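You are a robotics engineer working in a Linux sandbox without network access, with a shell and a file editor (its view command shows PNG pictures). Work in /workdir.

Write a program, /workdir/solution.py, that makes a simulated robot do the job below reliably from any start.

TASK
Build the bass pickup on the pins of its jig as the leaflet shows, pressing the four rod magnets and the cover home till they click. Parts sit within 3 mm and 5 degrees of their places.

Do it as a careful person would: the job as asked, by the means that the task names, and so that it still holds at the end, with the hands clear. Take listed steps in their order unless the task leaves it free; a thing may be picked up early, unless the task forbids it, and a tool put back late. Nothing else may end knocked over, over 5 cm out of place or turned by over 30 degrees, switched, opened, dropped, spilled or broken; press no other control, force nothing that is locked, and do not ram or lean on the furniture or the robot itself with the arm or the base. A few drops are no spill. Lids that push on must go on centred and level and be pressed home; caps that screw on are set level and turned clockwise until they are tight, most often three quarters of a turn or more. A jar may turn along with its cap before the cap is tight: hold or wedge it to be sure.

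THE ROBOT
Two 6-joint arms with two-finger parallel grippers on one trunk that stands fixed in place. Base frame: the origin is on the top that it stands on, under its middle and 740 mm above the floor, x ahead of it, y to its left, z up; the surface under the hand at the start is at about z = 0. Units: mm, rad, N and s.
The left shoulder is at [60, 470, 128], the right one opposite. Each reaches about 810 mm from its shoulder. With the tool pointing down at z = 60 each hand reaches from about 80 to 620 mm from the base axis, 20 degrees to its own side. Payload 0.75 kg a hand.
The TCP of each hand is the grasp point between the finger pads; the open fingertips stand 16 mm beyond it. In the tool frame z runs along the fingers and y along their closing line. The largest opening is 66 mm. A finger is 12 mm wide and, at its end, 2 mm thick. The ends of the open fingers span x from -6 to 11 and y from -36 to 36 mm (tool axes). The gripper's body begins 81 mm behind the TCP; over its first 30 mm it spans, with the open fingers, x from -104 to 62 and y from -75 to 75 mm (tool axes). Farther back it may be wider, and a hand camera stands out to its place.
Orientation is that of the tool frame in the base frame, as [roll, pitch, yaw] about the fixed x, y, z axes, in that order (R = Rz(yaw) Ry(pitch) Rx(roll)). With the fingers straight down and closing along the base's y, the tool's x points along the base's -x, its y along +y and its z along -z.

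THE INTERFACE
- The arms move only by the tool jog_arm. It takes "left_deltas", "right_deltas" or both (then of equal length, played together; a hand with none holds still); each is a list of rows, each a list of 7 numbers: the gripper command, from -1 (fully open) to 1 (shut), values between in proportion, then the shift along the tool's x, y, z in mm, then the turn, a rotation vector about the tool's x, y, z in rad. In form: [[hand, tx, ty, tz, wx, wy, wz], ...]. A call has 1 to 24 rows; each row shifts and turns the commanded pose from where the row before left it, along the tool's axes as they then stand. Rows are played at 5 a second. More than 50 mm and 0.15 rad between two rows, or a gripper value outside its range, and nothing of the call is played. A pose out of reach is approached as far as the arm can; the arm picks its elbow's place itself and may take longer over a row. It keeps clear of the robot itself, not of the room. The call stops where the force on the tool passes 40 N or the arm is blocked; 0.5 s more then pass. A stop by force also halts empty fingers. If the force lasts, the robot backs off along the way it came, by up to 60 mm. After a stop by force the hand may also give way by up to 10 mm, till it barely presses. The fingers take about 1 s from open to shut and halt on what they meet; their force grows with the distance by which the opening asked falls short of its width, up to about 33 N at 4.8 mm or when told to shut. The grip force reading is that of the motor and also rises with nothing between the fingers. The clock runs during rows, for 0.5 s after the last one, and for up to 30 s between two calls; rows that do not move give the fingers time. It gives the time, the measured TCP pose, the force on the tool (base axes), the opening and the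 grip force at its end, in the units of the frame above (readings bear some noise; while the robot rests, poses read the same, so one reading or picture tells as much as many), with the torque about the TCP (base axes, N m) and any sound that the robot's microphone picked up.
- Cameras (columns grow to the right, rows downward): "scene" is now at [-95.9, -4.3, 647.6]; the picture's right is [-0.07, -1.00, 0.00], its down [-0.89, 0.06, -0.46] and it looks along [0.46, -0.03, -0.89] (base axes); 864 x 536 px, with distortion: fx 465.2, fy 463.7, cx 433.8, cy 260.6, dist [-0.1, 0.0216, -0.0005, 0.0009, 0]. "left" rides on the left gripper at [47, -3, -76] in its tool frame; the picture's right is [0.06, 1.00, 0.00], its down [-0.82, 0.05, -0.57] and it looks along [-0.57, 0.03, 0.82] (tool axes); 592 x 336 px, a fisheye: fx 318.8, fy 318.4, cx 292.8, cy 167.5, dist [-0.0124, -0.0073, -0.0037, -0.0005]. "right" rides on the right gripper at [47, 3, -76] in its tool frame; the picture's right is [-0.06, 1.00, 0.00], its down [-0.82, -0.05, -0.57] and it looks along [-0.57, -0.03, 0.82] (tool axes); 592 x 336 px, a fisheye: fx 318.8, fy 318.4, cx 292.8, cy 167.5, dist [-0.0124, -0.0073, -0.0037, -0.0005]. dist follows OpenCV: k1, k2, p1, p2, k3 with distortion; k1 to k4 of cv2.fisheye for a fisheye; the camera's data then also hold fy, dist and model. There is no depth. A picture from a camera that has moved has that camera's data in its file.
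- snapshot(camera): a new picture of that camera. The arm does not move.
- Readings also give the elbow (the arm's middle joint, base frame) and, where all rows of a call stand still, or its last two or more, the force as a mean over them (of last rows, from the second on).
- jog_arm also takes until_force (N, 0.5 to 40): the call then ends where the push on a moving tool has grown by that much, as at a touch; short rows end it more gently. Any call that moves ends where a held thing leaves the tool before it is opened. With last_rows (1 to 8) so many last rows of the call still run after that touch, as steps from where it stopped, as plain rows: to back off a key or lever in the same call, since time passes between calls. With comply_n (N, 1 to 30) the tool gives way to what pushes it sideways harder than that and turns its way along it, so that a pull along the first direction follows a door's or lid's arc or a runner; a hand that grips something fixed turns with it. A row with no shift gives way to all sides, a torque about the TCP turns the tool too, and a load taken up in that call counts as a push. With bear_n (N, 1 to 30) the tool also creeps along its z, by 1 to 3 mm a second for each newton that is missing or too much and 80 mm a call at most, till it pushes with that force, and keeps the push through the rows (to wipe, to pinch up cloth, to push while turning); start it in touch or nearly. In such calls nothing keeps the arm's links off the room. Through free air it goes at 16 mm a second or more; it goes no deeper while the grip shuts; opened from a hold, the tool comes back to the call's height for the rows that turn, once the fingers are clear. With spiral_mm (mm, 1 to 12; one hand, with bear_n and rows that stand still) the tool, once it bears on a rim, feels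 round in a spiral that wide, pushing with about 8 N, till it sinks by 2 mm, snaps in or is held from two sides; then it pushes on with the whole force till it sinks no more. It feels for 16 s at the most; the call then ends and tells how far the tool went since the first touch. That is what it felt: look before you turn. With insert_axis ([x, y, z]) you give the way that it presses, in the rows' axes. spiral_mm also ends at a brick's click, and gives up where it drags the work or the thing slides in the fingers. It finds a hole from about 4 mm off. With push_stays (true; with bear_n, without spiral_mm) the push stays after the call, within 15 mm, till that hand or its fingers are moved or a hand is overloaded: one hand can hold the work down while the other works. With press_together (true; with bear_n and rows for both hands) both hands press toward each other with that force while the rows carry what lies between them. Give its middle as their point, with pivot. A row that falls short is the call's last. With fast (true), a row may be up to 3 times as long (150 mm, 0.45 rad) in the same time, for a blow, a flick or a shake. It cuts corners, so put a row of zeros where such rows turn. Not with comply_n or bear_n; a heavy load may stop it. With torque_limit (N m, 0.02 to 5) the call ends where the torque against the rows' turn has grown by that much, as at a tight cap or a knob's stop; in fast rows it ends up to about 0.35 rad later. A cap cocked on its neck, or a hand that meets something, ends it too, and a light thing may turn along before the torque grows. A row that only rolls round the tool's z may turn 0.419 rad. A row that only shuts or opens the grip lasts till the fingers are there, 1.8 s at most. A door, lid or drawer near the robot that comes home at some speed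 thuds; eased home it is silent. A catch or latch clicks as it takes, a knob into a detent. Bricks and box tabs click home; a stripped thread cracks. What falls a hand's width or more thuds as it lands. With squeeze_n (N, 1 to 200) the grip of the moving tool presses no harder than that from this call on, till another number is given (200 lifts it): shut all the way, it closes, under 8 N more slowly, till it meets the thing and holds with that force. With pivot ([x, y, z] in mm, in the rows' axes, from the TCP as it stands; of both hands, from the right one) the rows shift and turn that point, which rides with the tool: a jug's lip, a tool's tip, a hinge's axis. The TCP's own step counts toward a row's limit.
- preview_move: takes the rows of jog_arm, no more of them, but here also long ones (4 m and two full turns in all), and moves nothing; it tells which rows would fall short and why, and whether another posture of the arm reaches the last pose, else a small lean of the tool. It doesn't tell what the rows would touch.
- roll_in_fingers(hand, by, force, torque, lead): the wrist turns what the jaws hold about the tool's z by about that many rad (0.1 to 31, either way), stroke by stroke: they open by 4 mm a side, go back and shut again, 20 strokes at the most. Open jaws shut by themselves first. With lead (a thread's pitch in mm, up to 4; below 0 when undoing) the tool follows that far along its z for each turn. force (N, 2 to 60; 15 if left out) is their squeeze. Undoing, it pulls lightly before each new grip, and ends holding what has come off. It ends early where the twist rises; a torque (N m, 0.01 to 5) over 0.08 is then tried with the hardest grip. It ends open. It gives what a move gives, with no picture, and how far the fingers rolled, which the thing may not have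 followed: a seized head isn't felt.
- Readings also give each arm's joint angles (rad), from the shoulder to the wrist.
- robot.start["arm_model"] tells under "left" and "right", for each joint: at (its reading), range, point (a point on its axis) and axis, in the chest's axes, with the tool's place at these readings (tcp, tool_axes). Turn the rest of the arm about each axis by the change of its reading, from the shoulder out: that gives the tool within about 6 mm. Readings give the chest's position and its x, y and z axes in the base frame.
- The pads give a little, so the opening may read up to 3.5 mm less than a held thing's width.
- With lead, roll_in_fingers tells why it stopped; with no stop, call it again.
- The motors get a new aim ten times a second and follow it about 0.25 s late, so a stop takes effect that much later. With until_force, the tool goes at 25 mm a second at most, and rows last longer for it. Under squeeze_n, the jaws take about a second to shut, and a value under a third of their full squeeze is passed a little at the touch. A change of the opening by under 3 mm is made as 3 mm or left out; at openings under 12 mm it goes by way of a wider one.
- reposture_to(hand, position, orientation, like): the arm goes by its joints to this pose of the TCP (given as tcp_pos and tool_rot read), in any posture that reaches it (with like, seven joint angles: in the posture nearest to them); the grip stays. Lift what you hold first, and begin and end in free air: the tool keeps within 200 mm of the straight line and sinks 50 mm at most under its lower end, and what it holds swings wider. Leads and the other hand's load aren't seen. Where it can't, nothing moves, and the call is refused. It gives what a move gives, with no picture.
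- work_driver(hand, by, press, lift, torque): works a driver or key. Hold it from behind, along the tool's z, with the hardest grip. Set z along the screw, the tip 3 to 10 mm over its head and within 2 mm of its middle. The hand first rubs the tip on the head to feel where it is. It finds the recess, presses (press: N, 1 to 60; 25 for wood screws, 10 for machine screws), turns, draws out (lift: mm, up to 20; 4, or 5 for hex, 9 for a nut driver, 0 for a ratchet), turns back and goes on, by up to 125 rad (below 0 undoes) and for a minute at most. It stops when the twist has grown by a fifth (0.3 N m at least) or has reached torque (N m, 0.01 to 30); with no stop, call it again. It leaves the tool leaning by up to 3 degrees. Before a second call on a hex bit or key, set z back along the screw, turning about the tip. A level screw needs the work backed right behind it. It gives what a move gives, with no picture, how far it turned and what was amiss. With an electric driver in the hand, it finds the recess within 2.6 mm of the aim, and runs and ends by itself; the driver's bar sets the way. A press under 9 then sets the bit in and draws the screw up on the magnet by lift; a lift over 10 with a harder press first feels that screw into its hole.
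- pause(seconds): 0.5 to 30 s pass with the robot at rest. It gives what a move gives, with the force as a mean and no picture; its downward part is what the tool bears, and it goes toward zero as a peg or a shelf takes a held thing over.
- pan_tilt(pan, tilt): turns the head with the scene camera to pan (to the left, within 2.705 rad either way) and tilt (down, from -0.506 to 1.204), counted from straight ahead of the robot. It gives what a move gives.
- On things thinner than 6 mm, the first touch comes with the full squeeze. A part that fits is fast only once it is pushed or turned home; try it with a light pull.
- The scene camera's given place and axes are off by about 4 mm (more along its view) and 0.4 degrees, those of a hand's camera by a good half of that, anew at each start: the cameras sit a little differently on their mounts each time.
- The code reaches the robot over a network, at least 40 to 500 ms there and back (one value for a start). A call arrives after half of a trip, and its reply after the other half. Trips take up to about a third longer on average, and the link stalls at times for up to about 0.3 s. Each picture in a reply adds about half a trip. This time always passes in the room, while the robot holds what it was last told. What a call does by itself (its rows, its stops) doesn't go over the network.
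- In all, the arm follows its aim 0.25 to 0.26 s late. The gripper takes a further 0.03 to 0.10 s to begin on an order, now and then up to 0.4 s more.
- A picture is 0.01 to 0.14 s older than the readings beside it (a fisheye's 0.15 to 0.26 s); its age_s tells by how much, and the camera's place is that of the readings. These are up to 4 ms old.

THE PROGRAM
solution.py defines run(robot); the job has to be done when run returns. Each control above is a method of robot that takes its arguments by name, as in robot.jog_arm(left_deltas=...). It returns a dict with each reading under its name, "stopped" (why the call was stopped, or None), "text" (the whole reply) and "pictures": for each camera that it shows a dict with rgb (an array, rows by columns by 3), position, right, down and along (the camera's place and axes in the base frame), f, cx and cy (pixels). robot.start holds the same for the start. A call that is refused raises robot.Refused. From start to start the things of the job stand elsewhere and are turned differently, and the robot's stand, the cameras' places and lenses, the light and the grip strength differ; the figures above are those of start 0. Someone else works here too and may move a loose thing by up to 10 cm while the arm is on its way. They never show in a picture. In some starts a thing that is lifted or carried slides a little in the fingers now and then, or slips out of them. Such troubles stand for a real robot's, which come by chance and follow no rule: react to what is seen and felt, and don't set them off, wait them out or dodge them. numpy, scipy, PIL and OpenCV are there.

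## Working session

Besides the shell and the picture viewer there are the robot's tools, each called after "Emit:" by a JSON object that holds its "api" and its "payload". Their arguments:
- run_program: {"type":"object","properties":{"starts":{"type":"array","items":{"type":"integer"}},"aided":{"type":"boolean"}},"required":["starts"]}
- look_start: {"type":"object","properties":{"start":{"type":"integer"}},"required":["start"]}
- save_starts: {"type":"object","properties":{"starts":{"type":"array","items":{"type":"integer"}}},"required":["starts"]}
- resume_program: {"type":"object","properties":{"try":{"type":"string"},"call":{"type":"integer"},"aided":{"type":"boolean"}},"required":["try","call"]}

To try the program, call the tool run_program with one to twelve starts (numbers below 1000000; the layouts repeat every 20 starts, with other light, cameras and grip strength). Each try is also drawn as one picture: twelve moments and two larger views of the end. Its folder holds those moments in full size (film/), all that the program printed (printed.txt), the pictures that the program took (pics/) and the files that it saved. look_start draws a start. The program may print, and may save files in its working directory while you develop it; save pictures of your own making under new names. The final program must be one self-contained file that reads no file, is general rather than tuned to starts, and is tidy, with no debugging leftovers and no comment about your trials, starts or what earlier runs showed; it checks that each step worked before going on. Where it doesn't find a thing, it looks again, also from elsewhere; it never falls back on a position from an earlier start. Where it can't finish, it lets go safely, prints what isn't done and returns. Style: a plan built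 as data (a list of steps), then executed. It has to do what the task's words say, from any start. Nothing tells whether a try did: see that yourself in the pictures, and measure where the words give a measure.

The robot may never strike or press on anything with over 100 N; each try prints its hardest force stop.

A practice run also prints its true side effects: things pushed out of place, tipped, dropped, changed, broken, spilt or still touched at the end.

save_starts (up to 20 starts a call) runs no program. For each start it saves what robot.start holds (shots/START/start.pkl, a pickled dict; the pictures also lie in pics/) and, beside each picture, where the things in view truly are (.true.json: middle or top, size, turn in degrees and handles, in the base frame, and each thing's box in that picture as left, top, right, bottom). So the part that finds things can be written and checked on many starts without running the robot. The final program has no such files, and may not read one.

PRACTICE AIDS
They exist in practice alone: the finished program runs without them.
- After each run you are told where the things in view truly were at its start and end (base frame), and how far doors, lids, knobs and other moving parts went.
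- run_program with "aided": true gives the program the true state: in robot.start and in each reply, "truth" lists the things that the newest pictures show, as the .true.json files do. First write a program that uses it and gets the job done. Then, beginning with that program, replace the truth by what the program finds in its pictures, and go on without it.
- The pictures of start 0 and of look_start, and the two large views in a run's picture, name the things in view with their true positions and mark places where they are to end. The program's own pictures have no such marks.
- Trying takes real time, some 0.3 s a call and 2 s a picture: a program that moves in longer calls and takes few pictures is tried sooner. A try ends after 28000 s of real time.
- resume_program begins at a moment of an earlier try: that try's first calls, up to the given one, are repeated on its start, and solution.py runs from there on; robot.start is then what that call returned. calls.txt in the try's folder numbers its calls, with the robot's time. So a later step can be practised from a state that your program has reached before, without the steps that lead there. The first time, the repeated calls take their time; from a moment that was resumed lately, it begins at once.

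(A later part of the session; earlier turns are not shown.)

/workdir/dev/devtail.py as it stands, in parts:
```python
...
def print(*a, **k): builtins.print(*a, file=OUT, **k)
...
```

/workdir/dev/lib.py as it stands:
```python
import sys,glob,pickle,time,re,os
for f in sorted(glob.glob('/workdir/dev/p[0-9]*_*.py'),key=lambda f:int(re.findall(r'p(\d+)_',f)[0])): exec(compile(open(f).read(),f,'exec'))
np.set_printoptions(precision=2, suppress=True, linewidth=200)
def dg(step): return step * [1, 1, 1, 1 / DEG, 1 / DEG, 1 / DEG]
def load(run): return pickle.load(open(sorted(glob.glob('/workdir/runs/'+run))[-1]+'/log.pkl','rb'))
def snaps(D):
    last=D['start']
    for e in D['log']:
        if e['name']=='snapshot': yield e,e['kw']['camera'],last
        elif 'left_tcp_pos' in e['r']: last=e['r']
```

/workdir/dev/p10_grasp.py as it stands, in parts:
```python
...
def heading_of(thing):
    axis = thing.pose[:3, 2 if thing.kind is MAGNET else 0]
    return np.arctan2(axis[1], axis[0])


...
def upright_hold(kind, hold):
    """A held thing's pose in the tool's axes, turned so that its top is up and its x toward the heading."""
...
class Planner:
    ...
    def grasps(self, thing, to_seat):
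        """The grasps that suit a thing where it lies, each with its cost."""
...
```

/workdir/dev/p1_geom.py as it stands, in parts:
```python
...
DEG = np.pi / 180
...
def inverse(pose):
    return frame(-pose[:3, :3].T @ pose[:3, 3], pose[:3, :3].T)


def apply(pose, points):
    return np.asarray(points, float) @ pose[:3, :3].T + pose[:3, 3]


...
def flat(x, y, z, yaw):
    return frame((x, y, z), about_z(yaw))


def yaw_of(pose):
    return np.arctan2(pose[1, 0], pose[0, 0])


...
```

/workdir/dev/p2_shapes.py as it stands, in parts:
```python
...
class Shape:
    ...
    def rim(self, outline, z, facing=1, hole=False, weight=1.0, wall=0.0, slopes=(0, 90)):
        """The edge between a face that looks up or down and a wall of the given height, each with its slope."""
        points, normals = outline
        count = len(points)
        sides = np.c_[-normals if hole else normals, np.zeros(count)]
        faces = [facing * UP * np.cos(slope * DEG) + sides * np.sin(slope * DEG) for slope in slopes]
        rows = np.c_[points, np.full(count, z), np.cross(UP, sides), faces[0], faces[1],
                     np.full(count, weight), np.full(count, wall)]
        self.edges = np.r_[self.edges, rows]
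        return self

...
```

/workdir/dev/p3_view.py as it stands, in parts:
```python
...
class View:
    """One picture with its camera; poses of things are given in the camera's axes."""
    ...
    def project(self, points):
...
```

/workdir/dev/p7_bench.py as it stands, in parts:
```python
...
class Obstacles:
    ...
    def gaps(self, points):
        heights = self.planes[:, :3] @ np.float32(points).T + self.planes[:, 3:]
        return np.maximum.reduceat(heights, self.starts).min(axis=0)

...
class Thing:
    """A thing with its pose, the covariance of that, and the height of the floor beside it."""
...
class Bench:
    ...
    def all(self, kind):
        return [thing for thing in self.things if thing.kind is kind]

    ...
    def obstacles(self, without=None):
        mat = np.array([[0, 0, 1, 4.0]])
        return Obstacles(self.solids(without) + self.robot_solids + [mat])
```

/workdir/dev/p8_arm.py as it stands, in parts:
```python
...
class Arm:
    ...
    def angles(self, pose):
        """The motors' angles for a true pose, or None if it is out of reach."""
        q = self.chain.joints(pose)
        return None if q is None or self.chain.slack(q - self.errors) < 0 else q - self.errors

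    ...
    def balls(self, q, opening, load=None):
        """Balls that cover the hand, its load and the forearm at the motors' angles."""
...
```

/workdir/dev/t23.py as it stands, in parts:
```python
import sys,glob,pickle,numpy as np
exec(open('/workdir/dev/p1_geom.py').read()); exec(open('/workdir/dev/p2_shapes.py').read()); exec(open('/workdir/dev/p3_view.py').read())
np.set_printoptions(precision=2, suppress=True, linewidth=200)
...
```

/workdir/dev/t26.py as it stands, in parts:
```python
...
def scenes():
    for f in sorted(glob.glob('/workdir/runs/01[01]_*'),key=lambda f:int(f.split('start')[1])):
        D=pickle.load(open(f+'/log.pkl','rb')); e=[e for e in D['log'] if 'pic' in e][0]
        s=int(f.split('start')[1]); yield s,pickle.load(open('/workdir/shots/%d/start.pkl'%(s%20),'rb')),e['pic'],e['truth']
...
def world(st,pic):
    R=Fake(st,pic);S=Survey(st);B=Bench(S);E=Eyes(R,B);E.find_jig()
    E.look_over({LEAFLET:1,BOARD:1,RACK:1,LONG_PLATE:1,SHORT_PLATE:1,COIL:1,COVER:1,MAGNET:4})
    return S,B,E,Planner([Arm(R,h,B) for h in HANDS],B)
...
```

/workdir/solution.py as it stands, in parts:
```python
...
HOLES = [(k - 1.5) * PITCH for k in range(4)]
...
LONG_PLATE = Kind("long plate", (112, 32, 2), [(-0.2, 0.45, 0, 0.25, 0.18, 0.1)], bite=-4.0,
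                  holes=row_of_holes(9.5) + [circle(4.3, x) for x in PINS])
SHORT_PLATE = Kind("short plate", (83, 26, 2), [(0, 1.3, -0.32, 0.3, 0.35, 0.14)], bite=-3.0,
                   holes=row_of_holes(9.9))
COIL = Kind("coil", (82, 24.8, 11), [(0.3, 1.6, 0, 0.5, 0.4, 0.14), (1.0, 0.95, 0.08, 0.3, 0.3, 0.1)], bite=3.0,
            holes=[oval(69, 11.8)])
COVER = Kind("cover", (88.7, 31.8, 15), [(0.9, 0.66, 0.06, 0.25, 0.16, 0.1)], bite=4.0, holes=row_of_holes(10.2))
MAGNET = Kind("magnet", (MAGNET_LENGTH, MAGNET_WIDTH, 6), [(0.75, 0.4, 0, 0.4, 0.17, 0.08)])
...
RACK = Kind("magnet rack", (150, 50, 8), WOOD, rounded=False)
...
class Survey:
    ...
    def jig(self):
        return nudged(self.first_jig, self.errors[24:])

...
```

```bash
cd /workdir/dev; cat > t27.py <<'EOF'
from t26 import *
for s,st,pic,tr in scenes():
    if s==102:
        S,B,E,P=world(st,pic)
        for kind,x,z in [(LONG_PLATE,0,30)]+[(MAGNET,x,39.5) for x in HOLES[::-1]]+[(COIL,0,32),(SHORT_PLATE,0,43)]: B.built.append(Thing(kind,flat(x,0,z,0)))
        t=B.all(COVER)[0];G=list(P.grasps(t,True));print(len(G));g=G[0][1]
        hold = upright_hold(t.kind, inverse(g.tool(t)) @ t.pose);print(hold)
        tool=S.jig@flat(0,0,32,np.pi)@inverse(hold);b=g.arm.balls(g.arm.angles(tool),33);r=B.obstacles(t).gaps(b[:,:3])-b[:,3];i=np.argsort(r)[:4];print(np.c_[apply(inverse(S.jig),b[i,:3]),b[i,3],r[i]])
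    if s in (112,117,100):
        S,B,E,P=world(st,pic);print(s,[(x['centre'],x['yaw'],x['tilt'],x['foot_top_z']) for x in tr if x['name'] in('rod magnet','magnet rack')])
        r=B.all(RACK)[0];print([(apply(inverse(r.pose),t.place).round(),round((heading_of(t)-yaw_of(r.pose))/DEG),t.floor) for t in B.all(MAGNET)])
        v=View(pic);c=v.project(apply(inverse(v.pose),r.place)).astype(int);cv2.imwrite('/tmp/r%d.png'%s,cv2.resize(pic['rgb'][c[1]-45:c[1]+45,c[0]-65:c[0]+65,::-1],None,fx=4,fy=4,interpolation=cv2.INTER_CUBIC))
cv2.imwrite('/workdir/v/a.png',np.hstack([cv2.imread('/tmp/r%d.png'%s) for s in (100,112,117)]))
EOF
python3 t27.py
```

```text
100 [([297.0, 49.0, 5.0], 12.0, 90, [-1.0, 10.0]), ([460.0, -171.0, 5.0], -114.0, 90, [-1.0, 10.0]), ([459.0, -259.0, 5.0], -48.0, 90, [-2.0, 11.0]), ([516.0, -124.0, 5.0], -24.0, 90, [-1.0, 10.0]), ([430.0, -279.0, 7.0], -51.0, 0, [0.0, 13.0])]
[(array([ 62., -91.,   5.]), 29, 0), (array([  65., -165.,    5.]), -61, 0), (array([ 335., -102.,    5.]), -24, 0), (array([ -4., -36.,   5.]), -91, 0)]
8
[[-1.    0.   -0.    3.35]
 [ 0.    1.    0.   -0.  ]
 [ 0.    0.   -1.   20.  ]
 [ 0.    0.    0.    1.  ]]Traceback (most recent call last):
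  File "/workdir/dev/t27.py", line 8, in <module>
    tool=S.jig@flat(0,0,32,np.pi)@inverse(hold);b=g.arm.balls(g.arm.angles(tool),33);r=B.obstacles(t).gaps(b[:,:3])-b[:,3];i=np.argsort(r)[:4];print(np.c_[apply(inverse(S.jig),b[i,:3]),b[i,3],r[i]])
                                                  ~~~~~~~~~~~^^^^^^^^^^^^^^^^^^^^^^^
  File "/workdir/dev/p8_arm.py", line 65, in balls
    pose, _, points = self.chain.links(q + self.errors)
                                       ~~^~~~~~~~~~~~~
TypeError: unsupported operand type(s) for +: 'NoneType' and 'float'
```

View /workdir/v/a.png

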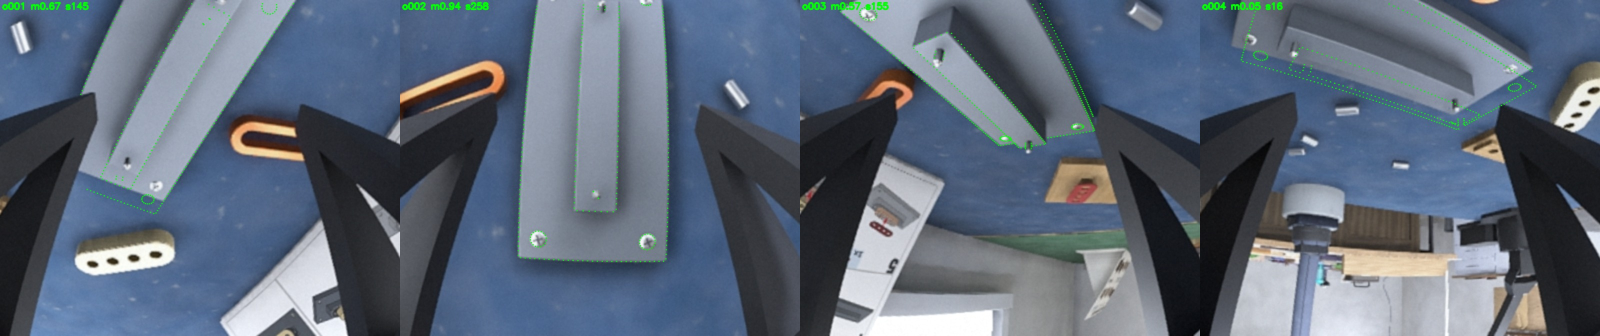

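```bash
cd /workdir/dev; sed -i 's/g=G\[0\]\[1\]/g=min(G,key=lambda e:e[0])[1];print(g[1:],P.seating(t,g,flat(0,0,32,0))[0])/; s/flat(0,0,32,np.pi)@inverse/flat(0,0,32,0)@inverse/' t27.py; python3 t27.py
```

```text
100 [([297.0, 49.0, 5.0], 12.0, 90, [-1.0, 10.0]), ([460.0, -171.0, 5.0], -114.0, 90, [-1.0, 10.0]), ([459.0, -259.0, 5.0], -48.0, 90, [-2.0, 11.0]), ([516.0, -124.0, 5.0], -24.0, 90, [-1.0, 10.0]), ([430.0, -279.0, 7.0], -51.0, 0, [0.0, 13.0])]
[(array([ 62., -91.,   5.]), 29, 0), (array([  65., -165.,    5.]), -61, 0), (array([ 335., -102.,    5.]), -24, 0), (array([ -4., -36.,   5.]), -91, 0)]
8
(np.float64(0.6815441667573254), 0.0, -0.0, 45.8) inf
[[-1.    0.   -0.    3.35]
 [ 0.    1.    0.   -0.  ]
 [ 0.    0.   -1.   20.  ]
 [ 0.    0.    0.    1.  ]]Traceback (most recent call last):
  File "/workdir/dev/t27.py", line 8, in <module>
    tool=S.jig@flat(0,0,32,0)@inverse(hold);b=g.arm.balls(g.arm.angles(tool),33);r=B.obstacles(t).gaps(b[:,:3])-b[:,3];i=np.argsort(r)[:4];print(np.c_[apply(inverse(S.jig),b[i,:3]),b[i,3],r[i]])
                                              ~~~~~~~~~~~^^^^^^^^^^^^^^^^^^^^^^^
  File "/workdir/dev/p8_arm.py", line 65, in balls
    pose, _, points = self.chain.links(q + self.errors)
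                                       ~~^~~~~~~~~~~~~
TypeError: unsupported operand type(s) for +: 'NoneType' and 'float'
```

```bash
cd /workdir/dev; sed -i 's/s==102/s==106/' t27.py; python3 t27.py
```

```text
100 [([297.0, 49.0, 5.0], 12.0, 90, [-1.0, 10.0]), ([460.0, -171.0, 5.0], -114.0, 90, [-1.0, 10.0]), ([459.0, -259.0, 5.0], -48.0, 90, [-2.0, 11.0]), ([516.0, -124.0, 5.0], -24.0, 90, [-1.0, 10.0]), ([430.0, -279.0, 7.0], -51.0, 0, [0.0, 13.0])]
[(array([ 62., -91.,   5.]), 29, 0), (array([  65., -165.,    5.]), -61, 0), (array([ 335., -102.,    5.]), -24, 0), (array([ -4., -36.,   5.]), -91, 0)]
10
(np.float64(5.283805853328111), 0.0, -0.0, 45.8) inf
[[-1.    0.   -0.    3.35]
 [-0.    1.    0.    0.  ]
 [ 0.    0.   -1.   20.  ]
 [ 0.    0.    0.    1.  ]]
[[ -6.85 -16.5   46.     2.5   -1.5 ]
 [ -6.85  16.5   46.     2.5   -1.5 ]
 [  0.8   16.5   46.     2.5   -1.22]
 [  0.8  -16.5   46.     2.5   -1.22]]
112 [([263.0, -108.0, 5.0], 130.0, 90, [-1.0, 10.0]), ([158.0, -281.0, 5.0], -72.0, 90, [-1.0, 10.0]), ([60.0, -151.0, 5.0], -172.0, 90, [-1.0, 10.0]), ([277.0, -163.0, 5.0], -21.0, 90, [-2.0, 11.0]), ([239.0, -224.0, 7.0], -96.0, 0, [0.0, 13.0])]
[(array([ 54., 185.,   5.]), 13, 0), (array([-65.,  72.,   5.]), -69, 0), (array([118., -14.,   5.]), -47, 0), (array([ 64., -34.,   5.]), -17, 0)]
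117 [([297.0, -39.0, 5.0], -153.0, 90, [-1.0, 10.0]), ([255.0, -174.0, 13.0], -53.0, 90, [8.0, 18.0]), ([466.0, -145.0, 5.0], 36.0, 90, [-1.0, 10.0]), ([387.0, -92.0, 5.0], 89.0, 90, [-1.0, 10.0]), ([270.0, -151.0, 7.0], -60.0, 0, [0.0, 13.0])]
[(array([ -94., -175.,    5.]), 7, 0), (array([ 83., -82.,   5.]), 0, 0), (array([  -9., -132.,    5.]), -120, 0), (array([-13.,  23.,  13.]), -45, 8)]
```

```bash
cd /workdir/dev; python3 - <<'EOF'
def sub(f,a,b):
    s=open(f).read(); assert a in s,(f,a); open(f,'w').write(s.replace(a,b))
sub('p2_shapes.py','''        points, normals = outline
        keep = np.unique(np.round(normals * 4), axis=0, return_index=True)[1]
        planes = np.c_[normals[keep], np.zeros(len(keep)), -(points[keep] * normals[keep]).sum(axis=1)]
''','''        points, normals = outline
        angles = np.arange(0, 360, 90 if len(np.unique(normals, axis=0)) == 4 else 15) * DEG
        normals = np.c_[np.cos(angles), np.sin(angles)]
        planes = np.c_[normals, np.zeros(len(angles)), -(points @ normals.T).max(axis=0)]
''')
EOF
timeout 550 python3 t26.py
```

```text
100 |l+20 0.8 |r-35 1.3 y-120 |r-35 1.3 y-120 |*r+0 1.8 |*r+0 2.1 |l+20 0.8 |NONE [array([401., 182.])] |r+0 1.0 4s 7s
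101 |l+10 0.5 |r-40 0.9 y-150 |r-40 1.0 y-150 |r-35 1.2 y-150 |*r+0 2.1 |r-20 1.0 |NONE [array([345., 187.])] |r+30 2.4 4s 4s
102 |l+0 0.3 |r-40 0.8 y180 |r-40 1.1 y180 |l-40 1.2 y135 |r-35 1.3 y105 |l+0 0.4 |NONE [array([386., 321.])] |r+20 1.9 4s 3s
103 |l+10 0.6 |r-35 1.0 y-165 |r-40 1.1 y-165 |*r+0 2.1 |*r+0 2.2 |r+0 0.2 |NONE [array([257., 220.])] |r+0 0.7 4s 6s
104 |l+0 0.3 |r-40 0.9 y-165 |l-40 1.2 y135 |*r-10 2.1 |*l+20 3.4 |r+0 0.3 |NONE [array([356., 283.])] |l+0 0.8 4s 6s
105 |l+0 0.3 |r-40 1.0 y-150 |r-35 1.0 y-150 |r-40 1.1 y-150 |*r+0 2.2 |r+0 0.3 |NONE [array([229., 226.])] |r+0 0.8 4s 4s
106 |l+0 0.3 |r-40 0.9 y-150 |r-40 1.0 y-150 |r-40 1.0 y-150 |r-45 1.1 y-150 |r+0 0.2 |NONE [array([193., 182.])] |r+0 0.7 4s 2s
107 |l+0 0.3 |r-40 0.9 y-165 |r-40 1.0 y-165 |r-35 1.5 y-150 |*r+0 2.2 |l+20 1.0 |NONE [array([323., 228.])] |r+0 0.8 4s 2s
108 |l+0 0.3 |r-40 0.9 y-165 |r-40 0.9 y-165 |r-35 1.2 y-150 |l-40 1.4 y105 |r+0 0.3 |NONE [array([239., 196.])] |r+0 0.8 4s 2s
109 |l+20 0.8 |r-40 0.8 y-165 |*r+0 1.8 |*r+0 1.9 |*r+10 2.2 |r+0 0.3 |NONE [array([350., 133.])] |r+0 0.7 4s 10s
110 |l+0 0.3 |r-40 0.9 y-165 |r-40 1.0 y-150 |r-40 1.3 y-150 |*r+0 2.3 |l+10 0.7 |NONE [array([223., 306.])] |r+0 0.8 3s 3s
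111 !parts board 17 !short plate 16 !magnet 16 !magnet 18 |l+0 0.3 |r-40 0.8 y-165 |r-40 0.9 y-165 |r-35 1.0 y-165 |l-40 1.3 y105 |r+0 0.5 |NONE [array([328., 244.])] |r+0 1.0 3s 2s
112 |l+0 0.4 |r-40 1.0 y-150 |r-45 1.5 y-150 |*r-10 2.3 |NONE [array([ 272., -166.])] |r-20 0.8 |NONE [array([201., 290.])] |r+0 1.3 3s 3s
113 |l+20 0.7 |r-40 0.8 y-165 |r-35 1.0 y-165 |r-35 1.0 y-165 |r-40 1.1 y180 |r+0 0.2 |NONE [array([306., 199.])] |r+0 0.7 3s 2s
114 |l+0 0.3 |r-40 0.9 y-165 |r-40 1.0 y-165 |r-35 1.0 y-165 |*r+0 2.3 |r+0 0.3 |NONE [array([271., 218.])] |r+0 0.8 3s 3s
115 |l+0 0.3 |r-40 0.9 y-165 |r-40 0.9 y-165 |r-40 1.0 y-165 |r-35 2.3 y120 |l+0 0.3 |NONE [array([209., 201.])] |r+0 0.8 3s 2s
116 |l+0 0.3 |r-40 0.8 y-165 |l-35 2.0 y120 |*r+0 1.9 |*r+0 2.2 |r-10 0.6 |NONE [array([368., 173.])] |r+0 0.8 3s 6s
117 |l+0 0.3 |r-40 0.9 y180 |r-40 0.9 y-165 |r-35 1.1 y-165 |NONE [array([ 258., -170.])] |l+30 1.2 |NONE [array([285., 156.])] |r+10 1.0 4s 2s
118 |l+0 0.3 |r-35 1.0 y-165 |r-35 1.0 y-165 |r-35 1.2 y-165 |r-40 1.3 y180 |r+0 0.3 |NONE [array([311., 194.])] |r+0 0.9 3s 2s
119 |l+10 0.7 |r-40 0.8 y-165 |r-40 1.2 y-165 |r-45 1.7 y-165 |*r+0 1.9 |r+0 0.2 |NONE [array([228., 119.])] |r+0 0.7 3s 3s
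```

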